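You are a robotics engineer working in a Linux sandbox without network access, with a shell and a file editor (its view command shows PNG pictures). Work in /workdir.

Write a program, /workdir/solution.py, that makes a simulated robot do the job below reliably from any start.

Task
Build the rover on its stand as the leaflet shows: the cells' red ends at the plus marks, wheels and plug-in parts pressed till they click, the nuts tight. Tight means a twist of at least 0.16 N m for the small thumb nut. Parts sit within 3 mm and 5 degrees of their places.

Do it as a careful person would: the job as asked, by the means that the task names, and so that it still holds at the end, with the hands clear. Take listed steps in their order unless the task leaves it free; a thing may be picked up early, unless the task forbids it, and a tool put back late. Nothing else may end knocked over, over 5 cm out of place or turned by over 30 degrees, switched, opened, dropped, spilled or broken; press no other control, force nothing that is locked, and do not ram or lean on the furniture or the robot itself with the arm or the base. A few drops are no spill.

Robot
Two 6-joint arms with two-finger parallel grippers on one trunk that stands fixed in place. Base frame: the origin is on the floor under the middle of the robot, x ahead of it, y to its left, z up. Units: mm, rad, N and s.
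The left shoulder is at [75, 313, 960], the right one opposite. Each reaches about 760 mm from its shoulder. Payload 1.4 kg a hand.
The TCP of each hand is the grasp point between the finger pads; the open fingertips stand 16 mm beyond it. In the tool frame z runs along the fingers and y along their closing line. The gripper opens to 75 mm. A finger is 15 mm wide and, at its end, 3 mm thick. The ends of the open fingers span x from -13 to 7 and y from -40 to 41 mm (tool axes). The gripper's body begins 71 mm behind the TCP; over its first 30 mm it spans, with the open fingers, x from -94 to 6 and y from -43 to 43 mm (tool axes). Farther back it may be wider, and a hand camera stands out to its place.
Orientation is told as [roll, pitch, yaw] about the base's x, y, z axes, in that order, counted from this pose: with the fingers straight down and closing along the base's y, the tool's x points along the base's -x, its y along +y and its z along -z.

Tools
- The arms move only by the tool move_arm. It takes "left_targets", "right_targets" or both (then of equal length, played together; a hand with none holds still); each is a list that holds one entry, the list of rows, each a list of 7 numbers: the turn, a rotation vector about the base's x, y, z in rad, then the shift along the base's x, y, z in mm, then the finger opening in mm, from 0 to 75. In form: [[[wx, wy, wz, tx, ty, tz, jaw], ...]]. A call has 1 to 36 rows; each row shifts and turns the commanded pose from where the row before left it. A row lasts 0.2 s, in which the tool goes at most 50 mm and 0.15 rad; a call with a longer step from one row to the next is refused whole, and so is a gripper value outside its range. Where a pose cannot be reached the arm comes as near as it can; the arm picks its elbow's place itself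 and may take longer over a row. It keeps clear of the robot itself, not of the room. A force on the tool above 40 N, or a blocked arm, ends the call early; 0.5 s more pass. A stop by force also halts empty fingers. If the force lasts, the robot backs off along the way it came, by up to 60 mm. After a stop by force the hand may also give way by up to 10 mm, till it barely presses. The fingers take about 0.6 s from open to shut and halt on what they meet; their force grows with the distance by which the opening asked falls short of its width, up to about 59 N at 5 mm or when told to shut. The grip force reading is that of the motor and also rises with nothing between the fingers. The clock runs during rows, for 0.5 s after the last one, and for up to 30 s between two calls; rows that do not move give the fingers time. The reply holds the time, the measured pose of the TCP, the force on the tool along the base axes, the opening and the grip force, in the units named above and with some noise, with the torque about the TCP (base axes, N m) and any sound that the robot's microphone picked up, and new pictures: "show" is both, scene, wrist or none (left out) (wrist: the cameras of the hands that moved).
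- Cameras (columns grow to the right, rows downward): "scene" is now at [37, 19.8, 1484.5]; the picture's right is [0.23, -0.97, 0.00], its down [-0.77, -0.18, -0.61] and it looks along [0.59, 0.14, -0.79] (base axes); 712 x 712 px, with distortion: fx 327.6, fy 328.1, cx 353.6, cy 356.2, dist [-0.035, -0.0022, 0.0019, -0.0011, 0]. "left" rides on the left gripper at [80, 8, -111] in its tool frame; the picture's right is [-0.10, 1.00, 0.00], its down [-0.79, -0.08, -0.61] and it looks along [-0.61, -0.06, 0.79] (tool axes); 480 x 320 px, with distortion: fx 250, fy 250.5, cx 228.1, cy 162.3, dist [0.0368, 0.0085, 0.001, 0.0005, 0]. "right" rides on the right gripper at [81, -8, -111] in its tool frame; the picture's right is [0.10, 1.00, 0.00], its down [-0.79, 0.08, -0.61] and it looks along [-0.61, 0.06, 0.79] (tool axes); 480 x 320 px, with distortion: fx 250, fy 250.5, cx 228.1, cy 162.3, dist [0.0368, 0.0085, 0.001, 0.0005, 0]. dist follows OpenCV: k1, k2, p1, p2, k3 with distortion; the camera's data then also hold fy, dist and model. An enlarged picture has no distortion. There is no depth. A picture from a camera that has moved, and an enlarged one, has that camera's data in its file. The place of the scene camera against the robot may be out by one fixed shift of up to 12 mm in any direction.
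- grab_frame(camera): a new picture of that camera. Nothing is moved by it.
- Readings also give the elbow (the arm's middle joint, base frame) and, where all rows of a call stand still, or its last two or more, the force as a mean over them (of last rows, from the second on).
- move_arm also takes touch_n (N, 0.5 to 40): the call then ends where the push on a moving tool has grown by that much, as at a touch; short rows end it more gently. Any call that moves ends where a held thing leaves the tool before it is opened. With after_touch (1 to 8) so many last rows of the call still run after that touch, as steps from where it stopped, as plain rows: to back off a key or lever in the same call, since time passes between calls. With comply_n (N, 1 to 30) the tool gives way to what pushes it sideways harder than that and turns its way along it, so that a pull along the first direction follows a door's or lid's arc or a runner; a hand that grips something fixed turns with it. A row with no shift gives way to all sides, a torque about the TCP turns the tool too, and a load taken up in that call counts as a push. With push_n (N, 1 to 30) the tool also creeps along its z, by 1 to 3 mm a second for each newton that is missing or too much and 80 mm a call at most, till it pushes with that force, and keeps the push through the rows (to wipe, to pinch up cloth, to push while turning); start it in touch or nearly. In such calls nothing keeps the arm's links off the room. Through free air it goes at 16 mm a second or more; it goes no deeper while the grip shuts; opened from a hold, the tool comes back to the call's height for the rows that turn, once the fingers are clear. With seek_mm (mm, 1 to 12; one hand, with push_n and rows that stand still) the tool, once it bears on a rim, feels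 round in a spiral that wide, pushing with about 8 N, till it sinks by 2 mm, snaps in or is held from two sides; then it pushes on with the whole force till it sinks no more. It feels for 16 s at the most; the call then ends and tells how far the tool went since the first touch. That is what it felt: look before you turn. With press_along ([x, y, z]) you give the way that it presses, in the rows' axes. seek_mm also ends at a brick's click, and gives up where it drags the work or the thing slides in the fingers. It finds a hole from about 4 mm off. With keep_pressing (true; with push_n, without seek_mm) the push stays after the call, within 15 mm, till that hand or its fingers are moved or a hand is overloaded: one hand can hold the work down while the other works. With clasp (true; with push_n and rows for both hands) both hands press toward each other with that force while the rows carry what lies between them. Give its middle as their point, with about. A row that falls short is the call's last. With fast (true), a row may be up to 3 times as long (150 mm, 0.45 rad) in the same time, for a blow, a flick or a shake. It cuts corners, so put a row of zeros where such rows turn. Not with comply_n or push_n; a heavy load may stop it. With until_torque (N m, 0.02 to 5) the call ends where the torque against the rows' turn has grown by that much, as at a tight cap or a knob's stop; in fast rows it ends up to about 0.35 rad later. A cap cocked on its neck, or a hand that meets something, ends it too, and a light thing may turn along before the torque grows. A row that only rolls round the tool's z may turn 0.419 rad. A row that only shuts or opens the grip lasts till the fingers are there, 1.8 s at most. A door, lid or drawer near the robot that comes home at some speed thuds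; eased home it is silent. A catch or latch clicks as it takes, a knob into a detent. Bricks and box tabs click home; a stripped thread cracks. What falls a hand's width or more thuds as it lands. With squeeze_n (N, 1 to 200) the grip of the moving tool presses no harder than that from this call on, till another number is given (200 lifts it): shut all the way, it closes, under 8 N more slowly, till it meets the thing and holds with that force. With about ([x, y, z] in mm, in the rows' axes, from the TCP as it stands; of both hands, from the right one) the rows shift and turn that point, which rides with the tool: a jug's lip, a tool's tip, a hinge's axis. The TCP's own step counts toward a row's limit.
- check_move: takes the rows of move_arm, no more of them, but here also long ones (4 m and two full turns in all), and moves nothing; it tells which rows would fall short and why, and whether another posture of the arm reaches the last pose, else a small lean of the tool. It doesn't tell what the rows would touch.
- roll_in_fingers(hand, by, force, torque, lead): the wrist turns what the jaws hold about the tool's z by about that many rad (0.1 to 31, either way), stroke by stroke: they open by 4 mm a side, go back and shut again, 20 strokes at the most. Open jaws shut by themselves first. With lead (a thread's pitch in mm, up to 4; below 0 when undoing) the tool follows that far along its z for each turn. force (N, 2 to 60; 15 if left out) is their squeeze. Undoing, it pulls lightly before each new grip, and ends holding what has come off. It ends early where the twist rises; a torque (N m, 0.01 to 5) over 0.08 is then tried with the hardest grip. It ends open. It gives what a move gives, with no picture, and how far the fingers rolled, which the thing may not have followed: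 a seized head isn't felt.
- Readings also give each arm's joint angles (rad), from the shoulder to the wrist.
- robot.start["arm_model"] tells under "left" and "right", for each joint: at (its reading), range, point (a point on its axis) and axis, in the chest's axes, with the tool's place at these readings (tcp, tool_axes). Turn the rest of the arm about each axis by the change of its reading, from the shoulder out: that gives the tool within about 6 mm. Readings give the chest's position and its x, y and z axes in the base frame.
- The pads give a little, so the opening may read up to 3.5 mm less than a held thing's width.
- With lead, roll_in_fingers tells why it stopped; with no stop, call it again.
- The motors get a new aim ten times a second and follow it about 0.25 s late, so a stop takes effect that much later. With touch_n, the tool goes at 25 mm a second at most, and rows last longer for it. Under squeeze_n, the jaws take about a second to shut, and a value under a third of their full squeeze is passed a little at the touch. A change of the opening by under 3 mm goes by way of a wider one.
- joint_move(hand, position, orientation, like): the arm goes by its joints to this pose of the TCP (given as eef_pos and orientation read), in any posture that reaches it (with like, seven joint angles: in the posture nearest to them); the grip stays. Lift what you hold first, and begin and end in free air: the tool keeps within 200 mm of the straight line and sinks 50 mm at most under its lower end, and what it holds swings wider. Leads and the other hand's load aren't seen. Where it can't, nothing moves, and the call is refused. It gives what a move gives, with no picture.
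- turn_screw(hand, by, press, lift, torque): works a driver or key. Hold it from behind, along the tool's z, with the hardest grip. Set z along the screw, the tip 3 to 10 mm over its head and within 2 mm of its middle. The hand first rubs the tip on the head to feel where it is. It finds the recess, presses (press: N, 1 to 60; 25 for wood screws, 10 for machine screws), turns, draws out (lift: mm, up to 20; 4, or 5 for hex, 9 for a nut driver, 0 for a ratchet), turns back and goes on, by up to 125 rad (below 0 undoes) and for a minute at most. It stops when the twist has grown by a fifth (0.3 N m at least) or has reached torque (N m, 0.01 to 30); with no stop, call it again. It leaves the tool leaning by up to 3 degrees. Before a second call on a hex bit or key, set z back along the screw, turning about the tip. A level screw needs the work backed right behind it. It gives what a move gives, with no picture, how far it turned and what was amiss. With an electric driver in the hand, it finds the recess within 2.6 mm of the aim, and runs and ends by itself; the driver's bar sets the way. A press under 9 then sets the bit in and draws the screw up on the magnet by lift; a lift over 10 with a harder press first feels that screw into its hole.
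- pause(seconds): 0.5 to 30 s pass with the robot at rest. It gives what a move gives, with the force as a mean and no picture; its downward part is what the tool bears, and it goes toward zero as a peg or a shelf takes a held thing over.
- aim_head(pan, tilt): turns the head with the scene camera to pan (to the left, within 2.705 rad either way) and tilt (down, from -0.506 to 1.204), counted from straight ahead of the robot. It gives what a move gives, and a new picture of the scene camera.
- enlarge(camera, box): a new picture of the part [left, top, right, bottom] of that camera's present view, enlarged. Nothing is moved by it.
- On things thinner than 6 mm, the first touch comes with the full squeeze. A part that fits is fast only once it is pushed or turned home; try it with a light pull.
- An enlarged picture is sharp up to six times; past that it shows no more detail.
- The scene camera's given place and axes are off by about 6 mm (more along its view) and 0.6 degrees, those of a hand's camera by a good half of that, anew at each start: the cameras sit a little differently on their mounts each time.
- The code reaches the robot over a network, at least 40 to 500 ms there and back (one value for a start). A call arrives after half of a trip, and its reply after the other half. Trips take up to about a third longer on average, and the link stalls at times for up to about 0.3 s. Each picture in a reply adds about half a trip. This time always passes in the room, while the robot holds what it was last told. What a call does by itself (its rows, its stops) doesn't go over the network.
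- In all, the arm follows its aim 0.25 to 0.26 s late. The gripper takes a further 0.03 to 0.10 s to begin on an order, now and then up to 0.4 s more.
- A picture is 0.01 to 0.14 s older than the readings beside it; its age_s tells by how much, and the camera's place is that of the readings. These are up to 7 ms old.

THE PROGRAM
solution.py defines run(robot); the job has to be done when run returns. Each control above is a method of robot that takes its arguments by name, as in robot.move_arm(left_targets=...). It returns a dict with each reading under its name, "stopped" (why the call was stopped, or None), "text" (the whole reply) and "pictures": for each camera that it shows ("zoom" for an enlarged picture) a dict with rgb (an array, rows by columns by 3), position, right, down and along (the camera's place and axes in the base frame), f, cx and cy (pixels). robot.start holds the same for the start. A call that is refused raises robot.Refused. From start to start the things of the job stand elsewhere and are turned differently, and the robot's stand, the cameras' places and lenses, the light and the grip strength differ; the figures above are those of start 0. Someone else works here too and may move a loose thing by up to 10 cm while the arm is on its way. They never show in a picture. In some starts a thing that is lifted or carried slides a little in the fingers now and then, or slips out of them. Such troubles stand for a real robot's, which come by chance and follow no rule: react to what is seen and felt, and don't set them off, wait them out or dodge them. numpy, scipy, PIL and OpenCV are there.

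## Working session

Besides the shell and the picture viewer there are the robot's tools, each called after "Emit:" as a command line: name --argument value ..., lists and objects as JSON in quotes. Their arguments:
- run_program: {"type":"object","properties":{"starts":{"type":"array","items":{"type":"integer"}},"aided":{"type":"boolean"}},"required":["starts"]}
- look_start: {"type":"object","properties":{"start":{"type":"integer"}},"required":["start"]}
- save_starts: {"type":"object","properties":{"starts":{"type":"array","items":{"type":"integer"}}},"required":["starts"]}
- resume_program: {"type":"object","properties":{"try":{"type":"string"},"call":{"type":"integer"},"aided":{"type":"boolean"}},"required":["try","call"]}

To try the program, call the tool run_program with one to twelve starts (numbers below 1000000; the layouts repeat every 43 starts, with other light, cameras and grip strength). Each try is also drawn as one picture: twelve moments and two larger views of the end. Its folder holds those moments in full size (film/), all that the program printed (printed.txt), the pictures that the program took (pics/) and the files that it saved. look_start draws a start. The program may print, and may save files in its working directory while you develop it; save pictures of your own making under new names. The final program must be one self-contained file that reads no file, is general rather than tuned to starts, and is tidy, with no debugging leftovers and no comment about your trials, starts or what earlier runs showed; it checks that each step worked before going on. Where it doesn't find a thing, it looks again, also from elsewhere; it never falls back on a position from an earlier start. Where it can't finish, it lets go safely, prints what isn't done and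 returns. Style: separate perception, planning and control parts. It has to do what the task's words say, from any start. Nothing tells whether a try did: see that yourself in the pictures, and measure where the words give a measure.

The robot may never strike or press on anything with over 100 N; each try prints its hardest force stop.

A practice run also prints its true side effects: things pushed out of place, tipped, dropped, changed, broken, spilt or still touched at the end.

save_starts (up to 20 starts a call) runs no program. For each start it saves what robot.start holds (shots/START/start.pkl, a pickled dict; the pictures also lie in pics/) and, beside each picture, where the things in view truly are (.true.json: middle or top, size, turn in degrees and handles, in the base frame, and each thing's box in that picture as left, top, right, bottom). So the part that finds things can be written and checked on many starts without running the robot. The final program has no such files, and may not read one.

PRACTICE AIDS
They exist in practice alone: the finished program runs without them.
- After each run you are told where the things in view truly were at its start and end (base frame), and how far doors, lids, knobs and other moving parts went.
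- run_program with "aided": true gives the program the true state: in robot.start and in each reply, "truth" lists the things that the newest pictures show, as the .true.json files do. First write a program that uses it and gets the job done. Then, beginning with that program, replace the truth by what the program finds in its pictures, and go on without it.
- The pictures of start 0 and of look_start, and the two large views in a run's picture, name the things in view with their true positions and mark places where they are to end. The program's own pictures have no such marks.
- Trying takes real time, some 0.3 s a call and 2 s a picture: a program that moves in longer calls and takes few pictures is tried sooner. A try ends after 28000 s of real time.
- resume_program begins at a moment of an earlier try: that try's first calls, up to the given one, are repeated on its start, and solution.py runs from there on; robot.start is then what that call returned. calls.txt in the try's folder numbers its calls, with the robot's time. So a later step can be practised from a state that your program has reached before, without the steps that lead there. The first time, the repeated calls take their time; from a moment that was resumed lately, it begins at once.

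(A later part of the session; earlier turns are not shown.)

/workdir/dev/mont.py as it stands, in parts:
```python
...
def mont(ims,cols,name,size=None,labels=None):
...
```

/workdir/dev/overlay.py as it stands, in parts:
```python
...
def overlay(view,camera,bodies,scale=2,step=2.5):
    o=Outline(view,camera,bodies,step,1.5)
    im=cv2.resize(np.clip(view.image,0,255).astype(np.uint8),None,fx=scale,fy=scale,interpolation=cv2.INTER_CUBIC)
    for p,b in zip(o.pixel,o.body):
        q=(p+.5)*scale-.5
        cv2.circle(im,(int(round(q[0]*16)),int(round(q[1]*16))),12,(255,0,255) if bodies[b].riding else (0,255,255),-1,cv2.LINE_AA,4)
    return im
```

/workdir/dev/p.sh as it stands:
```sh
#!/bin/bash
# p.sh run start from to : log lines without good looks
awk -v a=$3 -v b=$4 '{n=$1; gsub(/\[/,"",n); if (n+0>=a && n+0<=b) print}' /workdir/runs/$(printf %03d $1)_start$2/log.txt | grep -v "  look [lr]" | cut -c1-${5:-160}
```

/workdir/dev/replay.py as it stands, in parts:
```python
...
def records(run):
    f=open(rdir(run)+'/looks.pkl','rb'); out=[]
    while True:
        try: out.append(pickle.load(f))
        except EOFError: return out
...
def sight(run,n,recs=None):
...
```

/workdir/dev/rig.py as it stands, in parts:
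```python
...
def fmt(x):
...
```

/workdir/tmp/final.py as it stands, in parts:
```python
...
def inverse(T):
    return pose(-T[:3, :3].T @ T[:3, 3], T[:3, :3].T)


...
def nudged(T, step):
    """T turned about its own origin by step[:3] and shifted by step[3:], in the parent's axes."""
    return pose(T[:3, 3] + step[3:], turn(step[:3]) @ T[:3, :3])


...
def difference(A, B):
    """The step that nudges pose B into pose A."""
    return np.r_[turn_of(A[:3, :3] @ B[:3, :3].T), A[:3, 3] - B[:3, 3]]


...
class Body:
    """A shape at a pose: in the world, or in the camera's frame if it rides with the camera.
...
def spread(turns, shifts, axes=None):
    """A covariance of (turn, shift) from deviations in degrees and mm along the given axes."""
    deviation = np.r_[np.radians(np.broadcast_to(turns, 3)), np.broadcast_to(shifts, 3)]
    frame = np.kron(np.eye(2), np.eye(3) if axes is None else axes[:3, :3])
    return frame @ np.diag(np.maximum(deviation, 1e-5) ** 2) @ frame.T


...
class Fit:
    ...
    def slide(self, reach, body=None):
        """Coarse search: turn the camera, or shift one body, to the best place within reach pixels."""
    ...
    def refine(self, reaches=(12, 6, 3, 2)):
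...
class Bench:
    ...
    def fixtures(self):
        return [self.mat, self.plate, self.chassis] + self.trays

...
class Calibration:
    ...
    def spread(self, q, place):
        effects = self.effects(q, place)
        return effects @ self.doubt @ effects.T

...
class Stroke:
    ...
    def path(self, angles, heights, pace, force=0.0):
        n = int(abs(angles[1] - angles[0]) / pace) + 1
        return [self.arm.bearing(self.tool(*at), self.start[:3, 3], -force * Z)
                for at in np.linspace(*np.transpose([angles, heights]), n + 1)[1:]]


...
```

```bash
cd /workdir; cat src/c_vision.py; cat dev/rig.py
```

```text
from b_models import *


# ======================================================================
# Perception: fitting the edges of known shapes to pictures
# ======================================================================

class View:
    """An undistorted picture with the place that the robot reports for its camera."""

    def __init__(self, picture):
        rgb = np.ascontiguousarray(picture["rgb"])
        self.f, self.centre = picture["f"], np.array([picture["cx"], picture["cy"]], float)
        if "dist" in picture:
            lens = np.array([[self.f, 0, picture["cx"]], [0, picture["fy"], picture["cy"]], [0, 0, 1]])
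            ideal = lens.copy()
            ideal[1, 1] = self.f
            rgb = cv2.undistort(rgb, lens, np.asarray(picture["dist"], float), None, ideal)
        self.image = rgb
        self.size = np.array(rgb.shape[1::-1])
        u, _, v = np.linalg.svd(np.c_[picture["right"], picture["down"], picture["along"]])
        self.reported = pose(picture["position"], u @ v)
        self.blurs = {}

    @classmethod
    def joined(cls, pictures, wide):
        """One view made of several enlargements of a wide view, all brought to its exposure."""
        views = [cls(p) for p in pictures]
        whole = views[0]
        low = np.min([v.rays((0, 0))[:2] for v in views], axis=0) * whole.f
        high = np.max([v.rays(v.size - 1)[:2] for v in views], axis=0) * whole.f
        size = (high - low).astype(int)
        image = np.zeros((size[1], size[0], 3), np.uint8)
        for v in views:
            scale = whole.f / v.f
            grid = np.stack(np.meshgrid(*(np.linspace(20, n - 20, 30) for n in v.size)), axis=-1)
            gain = np.median((wide.colours(wide.pixels(v.rays(grid)), 1.2) + 1) / (v.colours(grid, 6.0) + 1), axis=(0, 1))
            cv2.warpAffine(cv2.transform(v.image, np.diag(gain)), np.c_[scale * np.eye(2), -low - scale * v.centre], tuple(size), image,
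                           borderMode=cv2.BORDER_TRANSPARENT)
        whole.image, whole.size, whole.centre = image, size, -low
        return whole

    def pixels(self, points):
        return self.f * points[..., :2] / np.maximum(points[..., 2:], 1.0) + self.centre

    def rays(self, pixels):
        flat = (np.asarray(pixels, float) - self.centre) / self.f
        return np.concatenate([flat, np.ones(flat.shape[:-1] + (1,))], axis=-1)

    def holds(self, pixels, margin=0):
        return np.all((pixels >= margin) & (pixels <= self.size - 1 - margin), axis=-1)

    def colours(self, pixels, blur=0.0):
        """The picture's colours at an array of pixels of shape (rows, columns, 2)."""
        if blur not in self.blurs:
            self.blurs[blur] = cv2.GaussianBlur(self.image, (0, 0), blur) if blur else self.image
        return cv2.remap(self.blurs[blur], pixels.astype(np.float32), None, cv2.INTER_LINEAR,
                         borderMode=cv2.BORDER_REPLICATE).astype(np.float32)


class Body:
    """A shape at a pose: in the world, or in the camera's frame if it rides with the camera.

    spread is the covariance of (turn, shift) in which a fit may move it; None keeps it fixed.
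    A body with weight 0 only hides others. Bodies with a leader move along with that one.
    """

    def __init__(self, shape, at, spread=None, riding=False, weight=1.0, leader=None):
        self.shape, self.pose, self.spread = shape, at, spread
        self.riding, self.weight, self.leader = riding, weight, leader
        self.support, self.count, self.doubt = 0.0, 0, spread

    def seen_from(self, camera):
        return self.pose if self.riding else inverse(camera) @ self.pose


def spread(turns, shifts, axes=None):
    """A covariance of (turn, shift) from deviations in degrees and mm along the given axes."""
    deviation = np.r_[np.radians(np.broadcast_to(turns, 3)), np.broadcast_to(shifts, 3)]
    frame = np.kron(np.eye(2), np.eye(3) if axes is None else axes[:3, :3])
    return frame @ np.diag(np.maximum(deviation, 1e-5) ** 2) @ frame.T


def entries(rays, normals, offsets):
    """Where rays from the origin enter a convex solid, infinite for those that miss it, and by which face."""
    slope = rays @ normals.T + 1e-12
    reach = offsets / slope
    entry = np.where(slope < 0, reach, -np.inf)
    face = entry.argmax(axis=1)
    entry = entry[np.arange(len(rays)), face]
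    return np.where((entry < np.where(slope > 0, reach, np.inf).min(axis=1)) & (entry > 0), entry, np.inf), face


def first_faces(view, T, shape, pixels, depth=None):
    """For each pixel the face of a shape that its ray meets first and before depth, or -1; lowers depth."""
    depth = np.full(len(pixels), np.inf) if depth is None else depth
    rays, faces = view.rays(pixels), np.full(len(pixels), -1)
    points = apply(T, shape.points)
    corners = view.pixels(points)
    starts = [a for a, _ in shape.point_ranges]
    low, high = np.minimum.reduceat(corners, starts), np.maximum.reduceat(corners, starts)
    behind = np.minimum.reduceat(points[:, 2], starts) < 1
    low[behind], high[behind] = -np.inf, np.inf
    normals = shape.planes[:, :3] @ T[:3, :3].T
    offsets = normals @ T[:3, 3] - shape.planes[:, 3]
    u, v = pixels.T
    for k in np.flatnonzero(np.all((high >= pixels.min(axis=0)) & (low <= pixels.max(axis=0)), axis=1)):
        near = np.flatnonzero((u >= low[k, 0]) & (u <= high[k, 0]) & (v >= low[k, 1]) & (v <= high[k, 1]))
        if len(near):
            a, b = shape.face_ranges[k]
            entry, face = entries(rays[near], normals[a:b], offsets[a:b])
            hit = entry < depth[near]
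            depth[near[hit]], faces[near[hit]] = entry[hit], face[hit] + a
    return faces


def cast(view, camera, bodies, pixels):
    """For each pixel: the depth and colour of the first surface that its ray meets, and whether it shines."""
    depth, colour, shiny = np.full(len(pixels), np.inf), np.full((len(pixels), 3), np.nan), np.zeros(len(pixels), bool)
    for body in bodies if len(pixels) else ():
        shape, T = body.shape, body.seen_from(camera)
        faces = first_faces(view, T, shape, pixels, depth)
        hit = faces >= 0
        upward = shape.planes[faces[hit], :3] @ T[:3, :3].T @ camera[2, :3]
        colour[hit] = shape.colours[faces[hit]] * (0.62 + 0.38 * np.clip(upward, -0.3, 1))[:, None]
        shiny[hit] = shape.shiny[faces[hit]]
    return depth, colour, shiny


class Outline:
    """Points on the visible edges of some bodies, with the colours expected on both sides."""

    def __init__(self, view, camera, bodies, step, side):
        found = [self.on_edges(view, camera, body, i, step) for i, body in enumerate(bodies) if body.weight]
        self.body, self.ends, self.share, self.local, self.pixel, self.normal, depth = map(np.concatenate, zip(*found))
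        offset = self.normal * side
        met, colour, shiny = cast(view, camera, bodies, np.vstack([self.pixel, self.pixel - offset, self.pixel + offset]))
        met, colour, shiny = met.reshape(3, -1), colour.reshape(3, -1, 3), shiny.reshape(3, -1)
        self.before, self.after, self.shiny = colour[1], colour[2], shiny[1] | shiny[2]
        contrast = np.linalg.norm(self.after - self.before, axis=1) / np.linalg.norm(self.after + self.before + 30, axis=1)
        self.keep((met[0] > depth - 0.2) & (np.nan_to_num(contrast) > 0.09))

    def keep(self, chosen):
        for name, values in vars(self).items():
            setattr(self, name, values[chosen])

    @staticmethod
    def on_edges(view, camera, body, index, step):
        shape, T = body.shape, body.seen_from(camera)
        points = apply(T, shape.points)
        front = (shape.planes[:, :3] @ inverse(T)[:3, 3] + shape.planes[:, 3] > 0)[shape.sides]
        ends = shape.edges[(front[:, 0] != front[:, 1]) | (front[:, 0] & shape.sharp)]
        ends = ends[points[ends, 2].min(axis=1) > 15]
        corners = view.pixels(points)[ends]
        inside = np.all((corners.max(axis=1) > 0) & (corners.min(axis=1) < view.size), axis=1)
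        ends, corners = ends[inside], corners[inside]
        along = corners[:, 1] - corners[:, 0]
        lengths = np.minimum(np.linalg.norm(along, axis=1), 2000)
        total = np.cumsum(lengths)
        marks = np.arange(step / 2, total[-1] if len(total) else 0, step)
        edge = np.searchsorted(total, marks)
        share = 1 - (total[edge] - marks) / lengths[edge]
        local = shape.points[ends[edge, 0]] * (1 - share[:, None]) + shape.points[ends[edge, 1]] * share[:, None]
        seen = apply(T, local)
        pixel = view.pixels(seen)
        good = view.holds(pixel, 3)
        normal = unit(along[edge] @ [[0, 1], [-1, 0]])
        return [v[good] for v in (np.full(len(edge), index), ends[edge], share, local, pixel, normal, seen[:, 2])]

    def light(self, view):
        """Scale the expected colours to the picture's brightness and cast."""
        seen = view.colours(np.stack([self.pixel - 3 * self.normal, self.pixel + 3 * self.normal]), 1.0)
        gain = (seen.mean(axis=(0, 1)) + 5) / (np.mean(self.before + self.after, axis=0) / 2 + 5)
        gain = np.clip(gain / gain.mean(), 0.9, 1.1) * gain.mean()
        self.before, self.after = self.before * gain, self.after * gain

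    def likeness(self, before, after):
        """From 0 to 1: how well colour steps, an array for each point, match the expected ones."""
        wanted = (self.after - self.before)[:, None]
        step = after - before
        size = np.linalg.norm(step, axis=2) + 1e-3
        agreement = np.sum(step * unit(wanted), axis=2) / size
        agreement = np.where(self.shiny[:, None], np.maximum(agreement, 0.75), np.maximum(agreement, 0))
        strength = size / (size + 0.25 * np.linalg.norm(wanted, axis=2) + 3)
        miss = 0
        for seen, expected in ((before, self.before), (after, self.after)):
            ratio = np.log((seen + 20) / (expected[:, None] + 20))
            level = ratio.mean(axis=2, keepdims=True)
            miss = miss + np.sum((ratio - level) ** 2, axis=2) / 0.3 + level[..., 0] ** 2 / 1.2
        return agreement ** 2 * strength / (1 + miss * np.where(self.shiny, 0.3, 1.0)[:, None])

    def search(self, view, reach, blur):
        """For each point the three likeliest edges along its normal: their offsets and likeness."""
        pace = blur / 2 if blur > 1 else 0.5
        n = int(np.ceil(reach / pace)) + 4
        offsets = np.arange(-n, n + 1) * pace
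        line = self.pixel[:, None] + offsets[:, None] * self.normal[:, None]
        tangent = (self.normal @ [[0, 1], [-1, 0]])[:, None] * max(1.2, blur)
        profile = sum(view.colours(line + k * tangent, blur) for k in (-1, 0, 1)) / 3
        slope = np.linalg.norm(profile[:, 4:-2] - profile[:, 2:-4], axis=2)
        left, middle, right = slope[:, :-2], slope[:, 1:-1], slope[:, 2:]
        peak = (middle > left) & (middle >= right) & view.holds(line[:, 4:-4], 2)
        score = self.likeness(profile[:, 1:-7], profile[:, 7:-1]) * peak
        place = offsets[4:-4] + pace * np.where(peak, 0.5 * (left - right) / np.minimum(left - 2 * middle + right, -1e-6), 0)
        best = np.argsort(-score, axis=1)[:, :3]
        return np.take_along_axis(place, best, 1), np.take_along_axis(score, best, 1)

    def best_shift(self, view, reach, chosen=slice(None)):
        """The shift in pixels that lays the chosen points best on the picture's edges, and how well."""
        pace = max(1.5, reach / 14)
        grid = np.arange(-reach, reach + 0.1, pace)
        shifts = np.stack(np.meshgrid(grid, grid), axis=-1).reshape(-1, 2)
        shifts = shifts[np.linalg.norm(shifts, axis=1) <= reach * 1.1]
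        part = object.__new__(Outline)
        vars(part).update(vars(self))
        part.keep(chosen)
        part.keep(slice(None, None, 1 + len(part.pixel) // 250))
        if not len(part.pixel):
            return np.zeros(2), 0.0
        at, across = part.pixel[:, None] + shifts, part.normal[:, None] * max(1.5, pace * 0.8)
        blur = round(pace * 0.5, 1)
        score = part.likeness(view.colours(at - across, blur), view.colours(at + across, blur)).mean(axis=0)
        best = np.argmax(score * (1 - 0.1 * np.sum(shifts ** 2, axis=1) / reach ** 2))
        return shifts[best], score[best]


class Fit:
    """Moves a camera and the loose bodies before it until their edges lie on those of the views."""

    EDGE_NOISE = 0.8

    def __init__(self, views, camera, camera_spread, bodies):
        self.views, self.bodies = views, bodies
        self.eye = Body(None, camera, camera_spread)
        self.free = [b for b in [self.eye] + bodies if b.spread is not None]
        self.priors = [(b.pose, np.linalg.inv(b.spread)) for b in self.free]
        self.outlines = []

    @property
    def camera(self):
        return self.eye.pose

    def slide(self, reach, body=None):
        """Coarse search: turn the camera, or shift one body, to the best place within reach pixels."""
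        view = self.views[0]
        outline = Outline(view, self.camera, self.bodies, 6, 2)
        moving = [i for i, b in enumerate(self.bodies) if (body in (b, b.leader) if body else not b.riding)]
        if len(outline.pixel) < 5:
            return self
        outline.light(view)
        du, dv = outline.best_shift(view, reach, np.isin(outline.body, moving))[0] / view.f
        if body is None:
            self.eye.pose = self.camera @ pose(axes=turn([dv, -du, 0]))
        else:
            shift = np.array([du, dv, 0]) * body.seen_from(self.camera)[2, 3]
            self.move(body, np.r_[0, 0, 0, shift if body.riding else self.camera[:3, :3] @ shift])
        return self

    def move(self, body, step):
        origin = body.pose[:3, 3]
        change = pose(origin + step[3:], turn(step[:3])) @ pose(-origin)
        for other in [self.eye] + self.bodies:
            if body in (other, other.leader):
                other.pose = change @ other.pose

    def refine(self, reaches=(12, 6, 3, 2)):
        for reach in reaches:
            blur = 2.0 if reach > 10 else 1.2 if reach > 5 else 0.6
            self.outlines = []
            for view in self.views:
                outline = Outline(view, self.camera, self.bodies, 5 if reach < 5 else 8, 1 + blur)
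                if len(outline.pixel) >= 5:
                    outline.light(view)
                    outline.offsets, outline.scores = outline.search(view, reach + 1, blur)
                    self.outlines.append((view, outline))
            if not self.outlines:
                break
            for scale in np.geomspace(reach * 0.7, max(reach * 0.2, 0.7), 4):
                self.descend(scale)
        self.judge()
        return self

    def residuals(self, view, outline, scale):
        """For each point: how far it lies from its edge, its weight, and its place before the camera."""
        frames = np.array([b.seen_from(self.camera) for b in self.bodies])[outline.body]
        seen = np.einsum("nij,nj->ni", frames[:, :3, :3], outline.local) + frames[:, :3, 3]
        moved = np.sum((view.pixels(seen) - outline.pixel) * outline.normal, axis=1)
        gaps = outline.offsets - moved[:, None]
        weights = outline.scores / (1 + (gaps / scale) ** 2) ** 2
        best = weights.argmax(axis=1)[:, None]
        return np.take_along_axis(gaps, best, 1)[:, 0], np.take_along_axis(weights, best, 1)[:, 0], seen

    def descend(self, scale):
        size = 6 * len(self.free)
        matrix, vector = np.zeros((size, size)), np.zeros(size)
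        for view, outline in self.outlines:
            gap, weight, seen = self.residuals(view, outline, scale)
            weight = weight * np.array([b.weight for b in self.bodies])[outline.body] / max(self.EDGE_NOISE, scale) ** 2
            slope = np.c_[outline.normal, -np.sum(outline.normal * seen[:, :2], axis=1) / seen[:, 2]] * view.f / seen[:, 2:]
            world, world_slope = apply(self.camera, seen), slope @ self.camera[:3, :3].T
            jacobian = np.zeros((len(gap), size))
            for k, free in enumerate(self.free):
                if free is self.eye:
                    moves, sign = [not b.riding for b in self.bodies], -1
                else:
                    moves, sign = [free in (b, b.leader) for b in self.bodies], 1
                rows = np.array(moves)[outline.body]
                point, g = (seen[rows], slope[rows]) if free.riding else (world[rows], world_slope[rows])
                jacobian[rows, 6 * k:6 * k + 6] = sign * np.c_[np.cross(point - free.pose[:3, 3], g), g]
            matrix += jacobian.T @ (jacobian * weight[:, None])
            vector += jacobian.T @ (gap * weight)
        for k, (free, (expected, firmness)) in enumerate(zip(self.free, self.priors)):
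            block = slice(6 * k, 6 * k + 6)
            matrix[block, block] += firmness
            vector[block] += firmness @ difference(expected, free.pose)
        doubt = np.linalg.inv(matrix)
        step = doubt @ vector
        for k, free in enumerate(self.free):
            block = slice(6 * k, 6 * k + 6)
            self.move(free, step[block])
            free.doubt = doubt[block, block]

    def judge(self):
        """Tell each body how many edge points it showed and what share of them the pictures bear out."""
        owners, hits = [np.zeros(0, int)], [np.zeros(0, bool)]
        for view, outline in self.outlines:
            gap, weight, _ = self.residuals(view, outline, 2.0)
            owners.append(outline.body)
            hits.append((np.abs(gap) < 1.2 + view.f / 1500) & (weight > 0.1))
        owners, hits = np.concatenate(owners), np.concatenate(hits)
        for index, body in enumerate(self.bodies):
            own = hits[owners == index]
            body.count, body.support = len(own), own.sum() / (len(own) + 2)
        fixed = hits[~np.array([b.riding for b in self.bodies], bool)[owners]]
        self.eye.count, self.eye.support = len(fixed), fixed.sum() / (len(fixed) + 2)
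"""Development harness: call log and data for offline overlays."""
import sys,os,pickle,time,re,builtins,traceback
from h_work import *
import h_work, f_eyes
class TimeUp(BaseException): pass
class Logged:
    limit=1e9
    def __init__(s,robot): s.r=robot; s.start=robot.start; s.Refused=robot.Refused; s.n=0; s.t=0; s.pic=3
    def __getattr__(s,name):
        f=getattr(s.r,name)
        def call(**k):
            if time.time()-T0>s.limit: raise TimeUp()
            r=f(**k); s.n+=1; s.t=r.get('t',s.t); s.pic+=len(r.get('pictures') or ())
            known=r'^(t|stops so far|\w+ joints allow a turn.*|left_\S+|right_\S+|left_joint angles|right_joint angles|left_mean force|right_mean force|chest position|chest axes|head pan, tilt):'
            extra=[l for l in r['text'].split('\n') if l.strip() and not re.match(known,l) and 'every row is in reach' not in l] if name not in('grab_frame','enlarge','aim_head') else []
            t=' | '.join(extra).replace('the force on the tool changed by as much as was asked; the commanded pose now lies on the row\'s line, as far along as the tool got','touch').replace('; the commanded pose is now the measured one','')
            if extra or r.get('stopped'): LOG.write(f"   [{s.n} {name} {({a:b for a,b in k.items() if 'targets' not in a and a not in('show','squeeze_n')}) or ''}] {t[:400]}\n"); LOG.flush()
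            return r
        return call
def fmt(x):
    if isinstance(x,Carry):
        c=x; a,b=c.start@c.grasp,c.goal@c.grasp; d=lambda T:(int(np.degrees(np.arccos(min(1,-T[2,2])))),int(np.degrees(np.arcsin(T[2,1]))),int(np.degrees(np.arcsin(-T[2,:3]@c.arm.mount[:3,2]))),round(float(c.arm.margin(c.arm.calibration.joints(T))),2))
        return f"{c.arm.name} cost {c.cost:.1f} w{c.width:.0f} +{c.opening-c.width:.0f} +{c.release-c.width:.0f} {d(a)} {d(b)} from {c.start[:3,3].round()}"+('' if c.seat else f' -> {c.goal[:3,3].round()}')
    if isinstance(x,np.ndarray):
        if x.shape==(6,): return '<'+' '.join(f'{v:.1f}' for v in np.degrees(x[:3]))+' | '+' '.join(f'{v:.1f}' for v in x[3:])+'>'
        return '['+' '.join(f'{v:.1f}' for v in x.ravel())+']'
    if isinstance(x,list): return '['+' '.join(map(fmt,x))+']'
    return f'{x:.2f}' if isinstance(x,(float,np.floating)) else str(x)
ROBOT=None; LOG=None; T0=time.time()
def note(*a): LOG.write(f'{ROBOT.n} '+' '.join(map(fmt,a))+'\n'); LOG.flush()
def stamp(label): note('===',label,'t',int(ROBOT.t),'cpu',int(time.process_time()),'real',int(time.time()-T0))
def state(bench):
    return dict(chassis=bench.chassis.pose,front=bench.front,trays=[([t.shape for t in TRAYS].index(b.shape),b.pose) for b in bench.trays],
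                obstacles=[b.shape.solids[0].points for b in bench.obstacles],parts=[(p.kind.name,p.pose,p.seat and p.seat.name,p.level,p.rough) for p in bench.parts])
def install(robot):
    global ROBOT,LOG
    ROBOT=Logged(robot); LOG=open('log.txt','w'); data=open('looks.pkl','wb')
    for m in list(sys.modules.values()):
        if getattr(m,'__file__',None) and m.__file__.startswith('/workdir/src'): m.note=note; m.print=lambda *a: note('!!',*a)
    def dump(**k): pickle.dump(dict(n=ROBOT.n,pic=ROBOT.pic,**k),data); data.flush()
    place,fit,plan=Sight.place_camera,Sight.fit,Planner.next_carry
    def place_camera(self):
        arm=self.arm; before=dict(guess=arm.pose@arm.mount,expected=arm.calibration.spread(arm.q,(arm.pose@arm.mount)[:3,3]))
        ok=place(self)
        dump(what='look',arm=arm.name,q=arm.q,ok=ok,mount=arm.mount,width=arm.width,camera=arm.pose@arm.mount,views=len(self.views),bench=state(self.bench),
             part=self.bench.parts.index(self.part) if self.part in self.bench.parts else None,hold=arm.hold if arm.load is not None else None,**before)
        return ok
    def logged_fit(self,at,*a,**k):
        b=fit(self,at,*a,**k); dump(what='fit',start=at,pose=b.pose,support=b.support,count=b.count); return b
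    def next_carry(self,seat):
        dump(what='plan',seat=seat.name,bench=state(self.bench),arms=[(a.q,a.mount,a.calibration.state,a.shunned) for a in self.arms]); return plan(self,seat)
    Sight.place_camera,Sight.fit,Planner.next_carry=place_camera,logged_fit,next_carry
    return ROBOT
def drive(robot,steps,upto=1e9):
    robot=install(robot); robot.limit=upto
    try:
        b=Builder(robot); stamp('surveyed'); b.prepare(); stamp('prepared'); failed=0
        for k in steps:
            try: ok=b.mount(STEPS[k])
            except Exception:
                ok=False; LOG.write(traceback.format_exc()); print(traceback.format_exc()[-300:]); b.hands.recover(b.carry)
            stamp(STEPS[k].name+(' OK' if ok else ' FAILED'))
            if not ok: print('failed',STEPS[k].name); failed+=1
            if failed: break
        b.stand_clear(); stamp('end')
    except TimeUp: stamp('time up')
    except Exception: LOG.write(traceback.format_exc()); print(traceback.format_exc()[-600:])
```

```bash
cd /workdir; dev/p.sh 20 10 40 200 | cut -c1-150
```

```text
40 grasped <-0.0 0.0 0.2 | 0.2 -0.5 0.0> 0.58 210
44 hold <0.0 0.1 0.1 | -0.1 -0.0 0.0> 0.66 224
47 hold <0.0 0.0 0.1 | 0.0 0.0 0.0> 0.66 222
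51 ready <0.1 0.1 -0.1 | -0.8 0.6 -1.5>
52 probe 1.23 <0.2 0.3 -0.1 | -1.6 -0.7 11.1> 13.70
53 felt <-0.1 0.2 -0.2 | 0.2 -0.5 7.4>
54 pushed 16 <-0.4 0.0 -0.2 | 0.1 -1.6 4.6>
55 felt <-0.2 0.3 -0.2 | -0.4 -0.6 0.2>
56 pushed 21 <-0.6 -0.1 -0.1 | -0.1 -0.8 1.7>
57 felt <-0.5 0.1 0.1 | 0.2 -1.5 0.6>
58 pushed 26 <-0.2 0.3 0.0 | 0.1 -0.7 1.7>
62 FAST 1.70 0.19
63 pushed 18 <0.3 0.5 -0.2 | -1.5 -0.0 0.5>
67 left <-1.4 -0.0 -0.0 | -0.1 -1.5 0.5> 0.78 187
67 === rear cell OK t 137 cpu 28 real 277
67 carry front cell left cost 0.8 w18 +12 +14 (7, 0, 45, 0.32) (12, 10, 44, 0.28) from [376. 278. 762.]
72 locate cell <-0.2 -0.0 -0.2 | -0.2 0.3 -0.2> True [0.68] 231
75 locate cell <-0.2 -7.5 -0.1 | 0.0 -0.4 -0.3> True [0.58 0.61] 253
77 down <0.1 0.3 -0.0 | 0.4 -0.8 0.4>
78 shut 16.90 18 <0.3 0.2 0.0 | 0.1 -0.5 -0.7> <0.3 -0.2 0.0 | -0.3 0.3 -1.1>
80 grasped <-0.2 0.0 0.5 | -1.0 -0.0 -0.1> 0.54 209
84 hold <0.0 0.0 0.1 | -0.1 -0.0 0.0> 0.62 220
87   slid? <0.0 0.0 0.0 | -0.1 0.0 0.0> 0.54 <1.1 0.0 -0.1 | -0.2 1.7 1.9> 0.58
87 hold <0.0 1.1 0.3 | 1.4 0.1 -2.1> 0.58 213
91 ready <0.1 -0.1 -0.0 | 0.3 0.3 -0.5>
92 probe 1.39 <-0.1 0.5 -0.1 | -1.3 0.6 6.8> 13.70
   [93 move_arm ] heard: snap
93 pushed 16 <0.2 0.4 -0.0 | -0.9 2.2 0.5>
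97 left <-1.4 -0.0 0.8 | -0.2 -0.5 0.1> 0.79 186
97 === front cell OK t 186 cpu 39 real 372
97 carry line sensor left cost 0.3 w14 +12 +14 (7, 0, 44, 0.32) (7, 0, 44, 0.32) from [441. 154. 753.]
102 locate line sensor <0.3 -0.1 -0.1 | 0.1 0.0 0.3> True [0.78] 284
105 locate line sensor <0.5 0.3 -0.3 | -0.1 -0.1 -0.1> True [0.85] 307
107 down <-0.2 -0.0 0.0 | 0.1 0.2 0.8>
108 shut 13.20 14 <0.2 0.3 0.4 | -0.4 0.5 -0.9> <0.4 0.3 0.3 | -0.4 0.3 -1.7>
110 grasped <-0.1 -0.2 0.5 | 0.6 0.3 0.1> 0.80 237
114 hold <0.2 -0.1 -0.0 | 0.0 -0.0 -0.2> 0.85 240
117 hold <0.0 0.1 0.1 | 0.2 0.0 -0.1> 0.74 244
118 ready <0.2 -0.2 0.2 | 0.3 0.4 0.4>
119 probe 1.77 <-0.1 0.3 -0.2 | -0.6 0.4 2.5> 9.50
   [120 move_arm ] heard: snap
120 pushed 14 <0.1 -0.2 -0.2 | -0.7 -0.3 1.2>
124 left <0.7 -0.5 -0.3 | 0.2 0.1 0.4> 0.74 301
124 === line sensor OK t 227 cpu 48 real 460
124 carry caster left cost 9.7 w27 +12 +12 (33, -2, 18, 0.2) (34, -2, 18, 0.23) from [648. 171. 751.] -> [371. 204. 761.]
129 locate caster <-0.1 0.4 0.2 | 1.1 2.1 -1.8> True [0.82 0.83 0.80 0.40 0.46 0.34] 218
132 locate caster <0.1 -0.3 -0.2 | 0.8 -3.0 0.5> True [0.73] 245
134 down <-0.0 0.4 0.1 | -1.4 2.4 -1.1>
137 shut 25.60 27.00 <0.0 0.3 0.2 | -0.8 0.6 -3.7> <0.1 0.0 -0.2 | 0.2 -1.0 1.2>
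139 grasped <-0.0 0.2 0.1 | -0.5 0.1 -0.1> 0.48 215
143   slid? <-0.1 0.0 0.0 | 0.1 0.1 -0.1> 0.46 <6.3 -3.1 1.2 | 0.9 1.4 -1.3> 0.56
143 hold <-0.3 -7.0 -1.0 | -0.6 -0.3 2.0> 0.56 223
149 left <-1.2 0.9 -1.2 | -0.5 -0.9 -0.5> 0.72 211
149 carry caster left cost 2.5 w27 +12 +14 (40, -2, 83, 0.25) (30, 0, 22, 0.27) from [371. 204. 761.]
154 locate caster <0.2 0.4 -1.2 | -1.6 -2.1 -0.1> True [0.96] 48
157 locate caster <0.1 0.2 -0.7 | -0.3 0.1 0.0> True [0.90] 47
159 down <-0.1 0.3 -0.0 | 0.6 0.2 0.6>
160 shut 25.10 27.00 <-0.2 -0.5 0.0 | 3.5 -0.5 -0.1> <-0.1 -0.9 0.0 | 2.9 -0.7 -0.7>
162 grasped <-0.1 0.7 -1.7 | -0.1 -0.1 0.0> 0.95 54
166   look FAILED l <0.3 -1.3 1.5 | -5.0 -8.2 -2.9> 0.39 2312
166 !! caster: the left hand's camera does not make out the bench
   [170 move_arm {'touch_n': 5}] stopped in row 9 (left hand): touch
181 found caster [377.4 212.4 764.8] 0.32 True 1.35
181 carry caster left cost 3.0 w27 +12 +14 (34, 7, 84, 0.28) (37, 0, 15, 0.25) from [372. 201. 761.]
186 locate caster <0.2 0.3 -0.9 | -0.2 0.5 0.0> True [0.85 0.46 0.88 0.57 0.47 0.45] 44
189 locate caster <-0.1 -0.6 1.7 | 0.2 -0.1 -0.0> True [0.88] 56
191 down <0.1 0.2 -0.0 | -0.3 0.9 0.7>
192 shut 25.30 27.00 <-0.1 0.0 -0.0 | -1.0 0.3 0.3> <-0.2 -0.2 0.0 | -0.8 -0.6 -0.4>
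194 grasped <0.5 0.3 -1.2 | 0.3 -0.1 -0.0> 0.74 45
198   look FAILED l <0.5 -0.9 1.6 | -2.9 -12.3 -3.2> 0.34 2130
198 !! caster: the left hand's camera does not make out the bench
```

```bash
cd /workdir; cat dev/replay.py; ls runs/020_start10 runs/020_start10/film | head -40
```

```text
"""Offline access to a run's looks: python3 dev/replay.py RUN n1 n2 ... draws tmp/ov.png"""
import sys,os,pickle,json,glob; sys.path[:0]=['/workdir/dev','/workdir/src']
from h_work import *
import rig
from rig import fmt
from overlay import overlay
from mont import mont
np.set_printoptions(precision=2,suppress=True,linewidth=160)
def quiet(f=lambda *a:print(' ',*map(fmt,a))):
    for m in list(sys.modules.values()):
        if getattr(m,'__file__',None) and m.__file__.startswith('/workdir/src'): m.note=f
quiet()
KINDS={s.kind.name:s.kind for s in STEPS}; SEATS={s.name:s for s in STEPS}
def rdir(run): a,b=run.split('/'); return f'/workdir/runs/{int(a):03d}_start{b}'
def records(run):
    f=open(rdir(run)+'/looks.pkl','rb'); out=[]
    while True:
        try: out.append(pickle.load(f))
        except EOFError: return out
def picture(run,k):
    f=sorted(glob.glob(f'{rdir(run)}/pics/*.png'),key=lambda f:int(os.path.basename(f).split('_')[0]))[k-1]; p=json.load(open(f[:-3]+'json')); p['rgb']=cv2.imread(f)[...,::-1]; return p
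def bench_of(s):
    b=Bench(s['chassis']); b.front=s['front']; b.trays=[Body(TRAYS[k].shape,T) for k,T in s['trays']]
    b.obstacles=[Body(Shape([Solid(p,WHITE)]),np.eye(4),weight=0) for p in s['obstacles']]
    for k,T,seat,level,rough in s['parts']:
        p=Part(KINDS[k],T,level,rough); p.seat=SEATS.get(seat); b.parts.append(p)
    return b
class R:
    def __init__(s,run): s.start=pickle.load(open(f"/workdir/shots/{run.split('/')[1]}/start.pkl" if os.path.exists(f"/workdir/shots/{run.split('/')[1]}") else '/workdir/shots/0/start.pkl','rb'))
def sight(run,n,recs=None):
    recs=recs or records(run); r=max((r for r in recs if r['what']=='look' and r['n']<=n),key=lambda r:r['n'])
    s=object.__new__(Sight); s.bench=bench_of(r['bench']); s.rec=r
    s.views=[View(picture(run,k)) for k in range(r['pic']-r['views']+1,r['pic']+1)]
    class A: width=r['width']; mount=r['mount']
    s.part=None if r['part'] is None else s.bench.parts[r['part']]; s.camera=r['camera']; s.hand=hand_bodies(A,inverse(r['mount']),True); s.sure=r['ok']
    later=min([x['n'] for x in recs if x['what']=='look' and x['n']>r['n']]+[1e9])
    s.fits=[x for x in recs if x['what']=='fit' and r['n']<=x['n']<later]
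    return s
def planner(run,n):
    r=max((r for r in records(run) if r['what']=='plan' and r['n']<=n),key=lambda r:r['n']); b=bench_of(r['bench']); arms=[Arm(R(run),k) for k in('left','right')]
    for a,(q,mount,st,sh) in zip(arms,r['arms']): a.q,a.mount,a.calibration.state,a.shunned=q,mount,st,sh
    return Planner(b,arms),SEATS[r['seat']]
def draw(s,plain=False):
    if s.fits: s.part.pose=max(s.fits,key=lambda f:f['support'])['pose']
    B=[Body(b.shape,b.pose,weight=b.weight) for b in s.bench.bodies()]+s.hand
    return [v.image if plain else overlay(v,s.camera,B,1,6) for v in s.views]
if __name__=='__main__':
    ims=[]; L=[]; run=None; plain=False; only=None
    for a in sys.argv[1:]:
        if '/' in a: run=a; recs=records(run)
        elif a=='plain': plain=not plain
        elif a in('wide','zoom','both'): only=a
        else:
            d=draw(sight(run,int(a),recs),plain); d=d[:1] if only=='wide' else d[-1:] if only=='zoom' else d; ims+=d; L+=[f'{run} {a}']*len(d)
    mont(ims,2 if len(ims)<5 else 3 if len(ims)<10 else 4,'/workdir/tmp/ov.png',(480,320) if len(ims)>4 else (660,440),L)
runs/020_start10:
calls.txt
film
film.png
log.txt
looks.pkl
pics
printed.txt
solution.py

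runs/020_start10/film:
00_0s.png
01_59s.png
02_106s.png
03_179s.png
04_295s.png
05_464s.png
06_648s.png
07_896s.png
08_1112s.png
09_1380s.png
10_1614s.png
11_1936s.png
```

```bash
cd /workdir; python3 dev/replay.py 20/10 wide 117 124 143 149 162 166 198; 
```

```text
(no output)
```

View /workdir/tmp/ov.png

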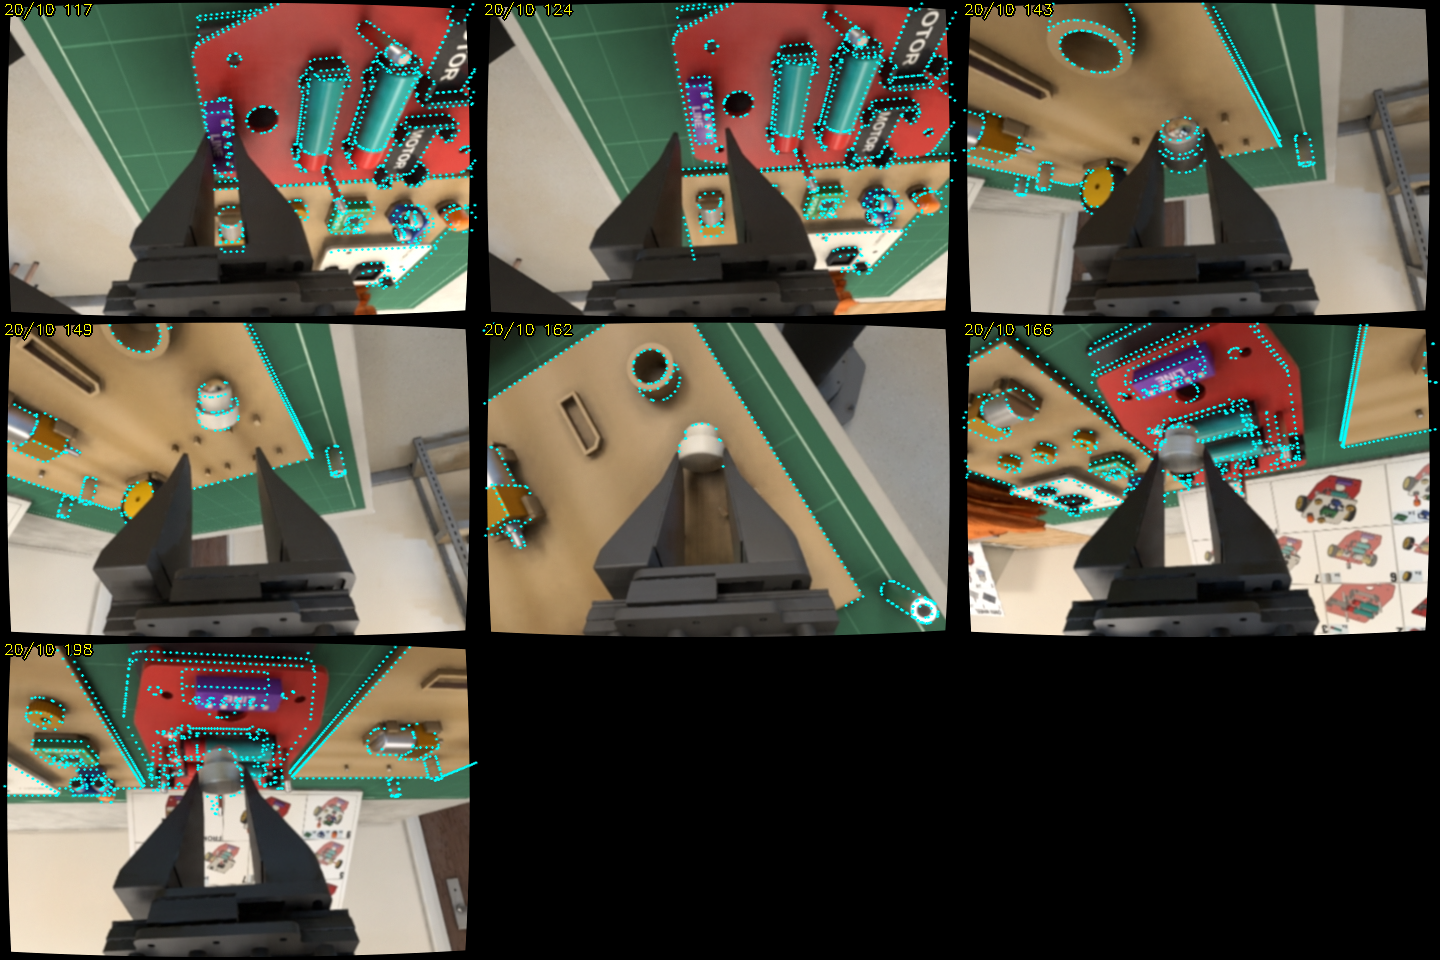

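```bash
cd /workdir; sed -n 120,170p runs/020_start10/calls.txt | cut -c1-140; python3 - <<'E'
import sys; sys.path[:0]=['dev','src']
from replay import *
recs=records('20/10')
for r in recs:
    if r['what']=='look' and 120<r['n']<170: print(r['n'],r['ok'],r['camera'][:3,3].round(), (r['camera']@inverse(r['mount']))[:3,3].round(), r['q'].round(2))
print(recs[-1].get('bench',{}).get('chassis'))
E
python3 dev/replay.py 20/10 wide 129 132 139 154 157
```

```text
120 223.9 s move_arm
121 225.4 s move_arm
122 227.5 s move_arm
123 227.8 s grab_frame
124 228.2 s enlarge
125 237.8 s check_move
126 238.1 s check_move
127 242.4 s move_arm
128 242.8 s grab_frame
129 243.2 s enlarge
130 259.0 s move_arm
131 259.3 s grab_frame
132 259.7 s enlarge
133 261.5 s move_arm
134 263.6 s move_arm
135 264.6 s move_arm
136 265.6 s move_arm
137 267.6 s move_arm
138 268.0 s grab_frame
139 268.4 s enlarge
140 272.0 s move_arm
141 275.8 s move_arm
142 276.1 s grab_frame
143 276.6 s enlarge
144 280.3 s move_arm
145 282.3 s move_arm
146 283.7 s move_arm
147 285.9 s move_arm
148 286.2 s grab_frame
149 286.6 s enlarge
150 289.7 s check_move
151 290.1 s check_move
152 294.6 s move_arm
153 294.9 s grab_frame
154 295.4 s enlarge
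155 297.6 s move_arm
156 298.0 s grab_frame
157 298.4 s enlarge
158 300.2 s move_arm
159 302.2 s move_arm
160 304.3 s move_arm
161 304.6 s grab_frame
162 305.1 s enlarge
163 307.8 s move_arm
164 313.8 s move_arm
165 314.1 s grab_frame
166 314.7 s enlarge
167 318.3 s move_arm
168 320.4 s move_arm
169 326.1 s move_arm
170 329.0 s move_arm
124 True [435.  79. 927.] [425. -15. 826.] [ 0.78  0.93  1.05  0.99  1.51 -0.65]
129 True [533. 194. 882.] [662. 177. 833.] [0.24 1.11 0.77 0.59 1.67 0.33]
132 True [534. 191. 839.] [662. 175. 789.] [0.24 1.17 0.83 0.48 1.68 0.34]
139 True [534. 187. 812.] [663. 171. 761.] [0.25 1.23 0.83 0.43 1.68 0.34]
143 True [314. 102. 838.] [378. 216. 791.] [0.48 0.42 2.15 0.49 2.21 1.78]
149 True [311. 110. 880.] [372. 216. 816.] [0.42 0.31 2.16 0.55 2.08 1.69]
154 True [372. 249. 956.] [383. 229. 819.] [-0.14  0.79  1.74  0.95  1.    1.  ]
157 True [372. 248. 936.] [380. 230. 799.] [-0.13  0.84  1.73  0.92  1.02  1.  ]
162 True [376. 247. 914.] [385. 228. 777.] [-0.12  0.91  1.7   0.88  1.02  0.99]
166 False [329.  42. 899.] [443. -14. 842.] [0.75 0.63 1.59 0.33 1.76 0.5 ]
[[  1.    -0.01  -0.   515.44]
 [  0.01   1.     0.   -14.88]
 [  0.    -0.     1.   778.06]
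 [  0.     0.     0.     1.  ]]
```

View /workdir/tmp/ov.png

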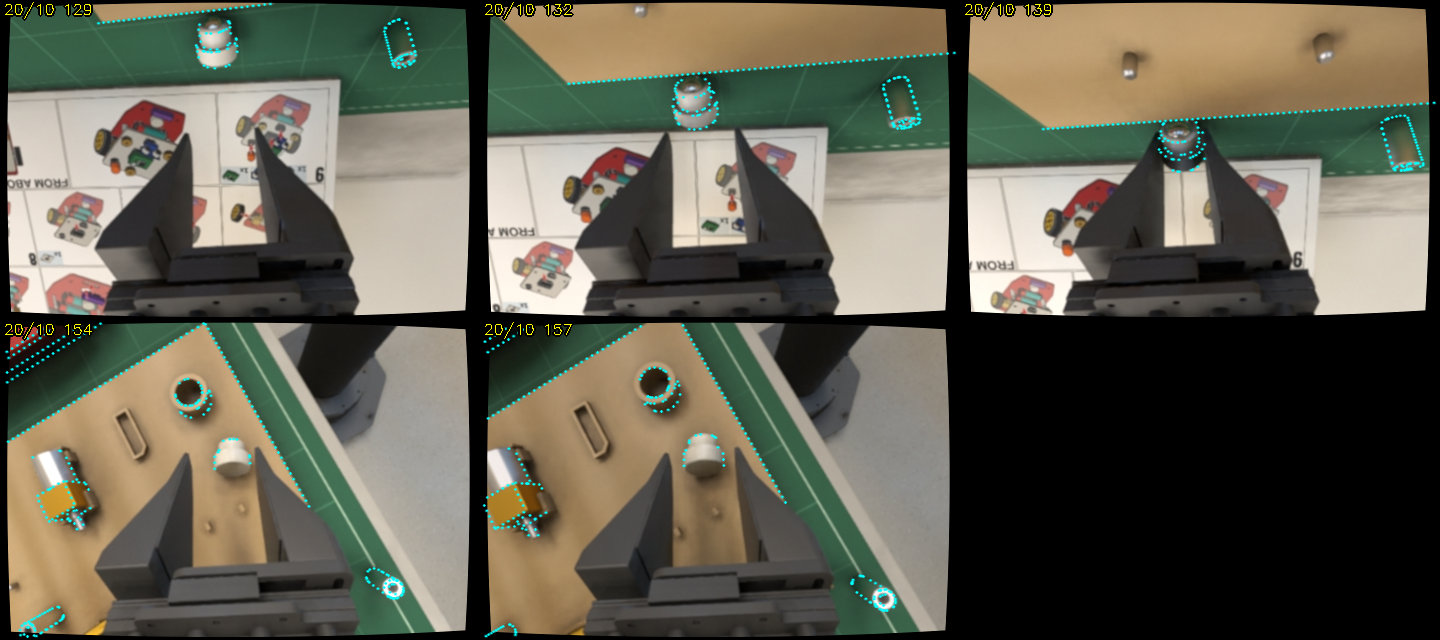

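```bash
cd /workdir; cat dev/mont.py; python3 - <<'E'
import cv2,numpy as np,glob
fs=sorted(glob.glob('runs/020_start10/film/*.png'))
print(cv2.imread(fs[0]).shape)
ims=[cv2.imread(f) for f in (fs[0],fs[3],fs[4],fs[5])]
h,w=ims[0].shape[:2]
cv2.imwrite('tmp/f.png',np.vstack([np.hstack(ims[:2]),np.hstack(ims[2:])]))
E
```

```text
import numpy as np, cv2
def mont(ims,cols,name,size=None,labels=None):
    if size: ims=[cv2.resize(m,size,interpolation=cv2.INTER_CUBIC if size[0]>m.shape[1] else cv2.INTER_AREA) for m in ims]
    h=max(m.shape[0] for m in ims); w=max(m.shape[1] for m in ims); rows=-(-len(ims)//cols)
    W=np.zeros((rows*h,cols*w,3),np.uint8)
    for i,m in enumerate(ims):
        m=np.ascontiguousarray(m).copy(); t=str(i if labels is None else labels[i])
        cv2.putText(m,t,(3,14),0,.5,(0,0,0),3); cv2.putText(m,t,(3,14),0,.5,(255,255,0),1)
        W[i//cols*h:i//cols*h+m.shape[0],i%cols*w:i%cols*w+m.shape[1]]=m
    cv2.imwrite(name,W[...,::-1])
(400, 640, 3)
```

View /workdir/tmp/f.png

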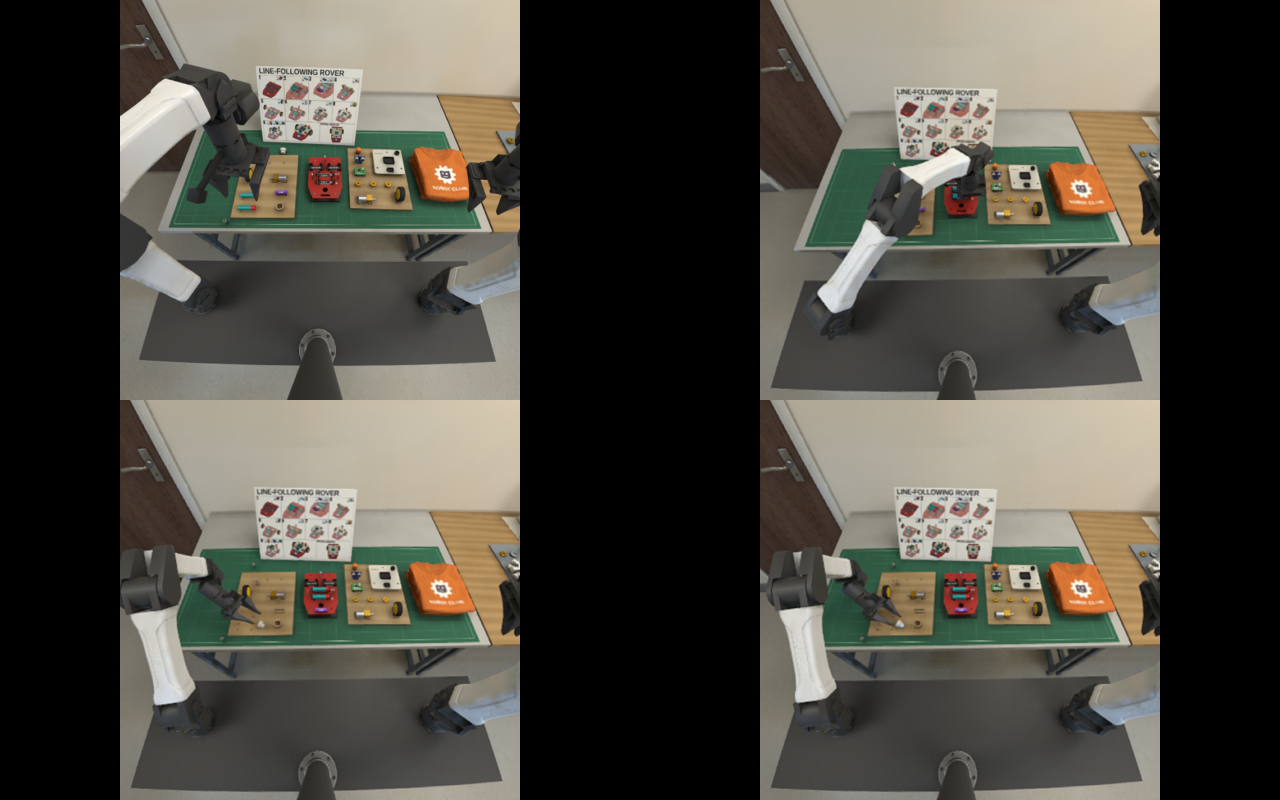

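```bash
cd /workdir; cat > tmp/t_fail.py <<'E'
import sys; sys.path[:0]=['dev','src']
from replay import *
run=sys.argv[1]; recs=records(run); ims=[]
for n in map(int,sys.argv[2:]):
    s=sight(run,n,recs); b=s.bench; r=s.rec
    print(n,'expected sd',np.degrees(np.sqrt(np.diag(r['expected'])[:3])),np.sqrt(np.diag(r['expected'])[3:]))
    for name,fx in (('all',b.fixtures()),('trays',[b.mat]+b.trays),('chassis',[b.mat,b.chassis])):
        bodies=[Body(x.shape,x.pose,weight=x.weight if x in fx else 0) for x in b.fixtures()]+s.hand
        bodies+=[Body(p.shape,p.pose,weight=0.5*((name=='all') or (name=='chassis')==(p.seat is not None))*(p is not s.part)) for p in b.parts]
        best=None; rng=np.random.default_rng(0)
        for k in range(10):
            g=nudged(r['guess'],(k>0)*rng.normal(size=6)*np.r_[[.02]*3,[10]*3])
            f=Fit(s.views[:1],r['guess'],spread(4,25),bodies); f.eye.pose=g; f.slide(30).refine((16,12,6,3,2))
            if best is None or f.eye.support>best.eye.support: best=f
        print(n,name,fmt(difference(best.camera,r['guess'])),round(best.eye.support,2),best.eye.count)
        if name=='all': ims.append(overlay(s.views[0],best.camera,bodies,1,6))
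mont(ims,2,'tmp/ov.png',(660,440))
E
python3 tmp/t_fail.py 20/10 166 198
```

```text
166 expected sd [0.28 0.28 0.27] [1.39 1.46 1.43]
166 all <0.1 -1.4 1.0 | -3.7 -7.4 -4.8> 0.52 1219
166 trays <-0.1 -0.4 0.1 | -0.6 0.8 0.6> 0.72 598
166 chassis <-0.3 -0.5 0.2 | 0.1 -5.8 -4.9> 0.74 630
198 expected sd [0.29 0.28 0.27] [1.33 1.49 1.46]
198 all <0.7 -0.7 0.9 | 0.3 -10.7 -5.9> 0.55 1238
198 trays <-0.2 -0.1 -0.1 | -0.6 0.6 1.4> 0.69 664
198 chassis <-0.2 -0.2 -0.0 | 0.2 -6.7 -4.0> 0.81 555
```

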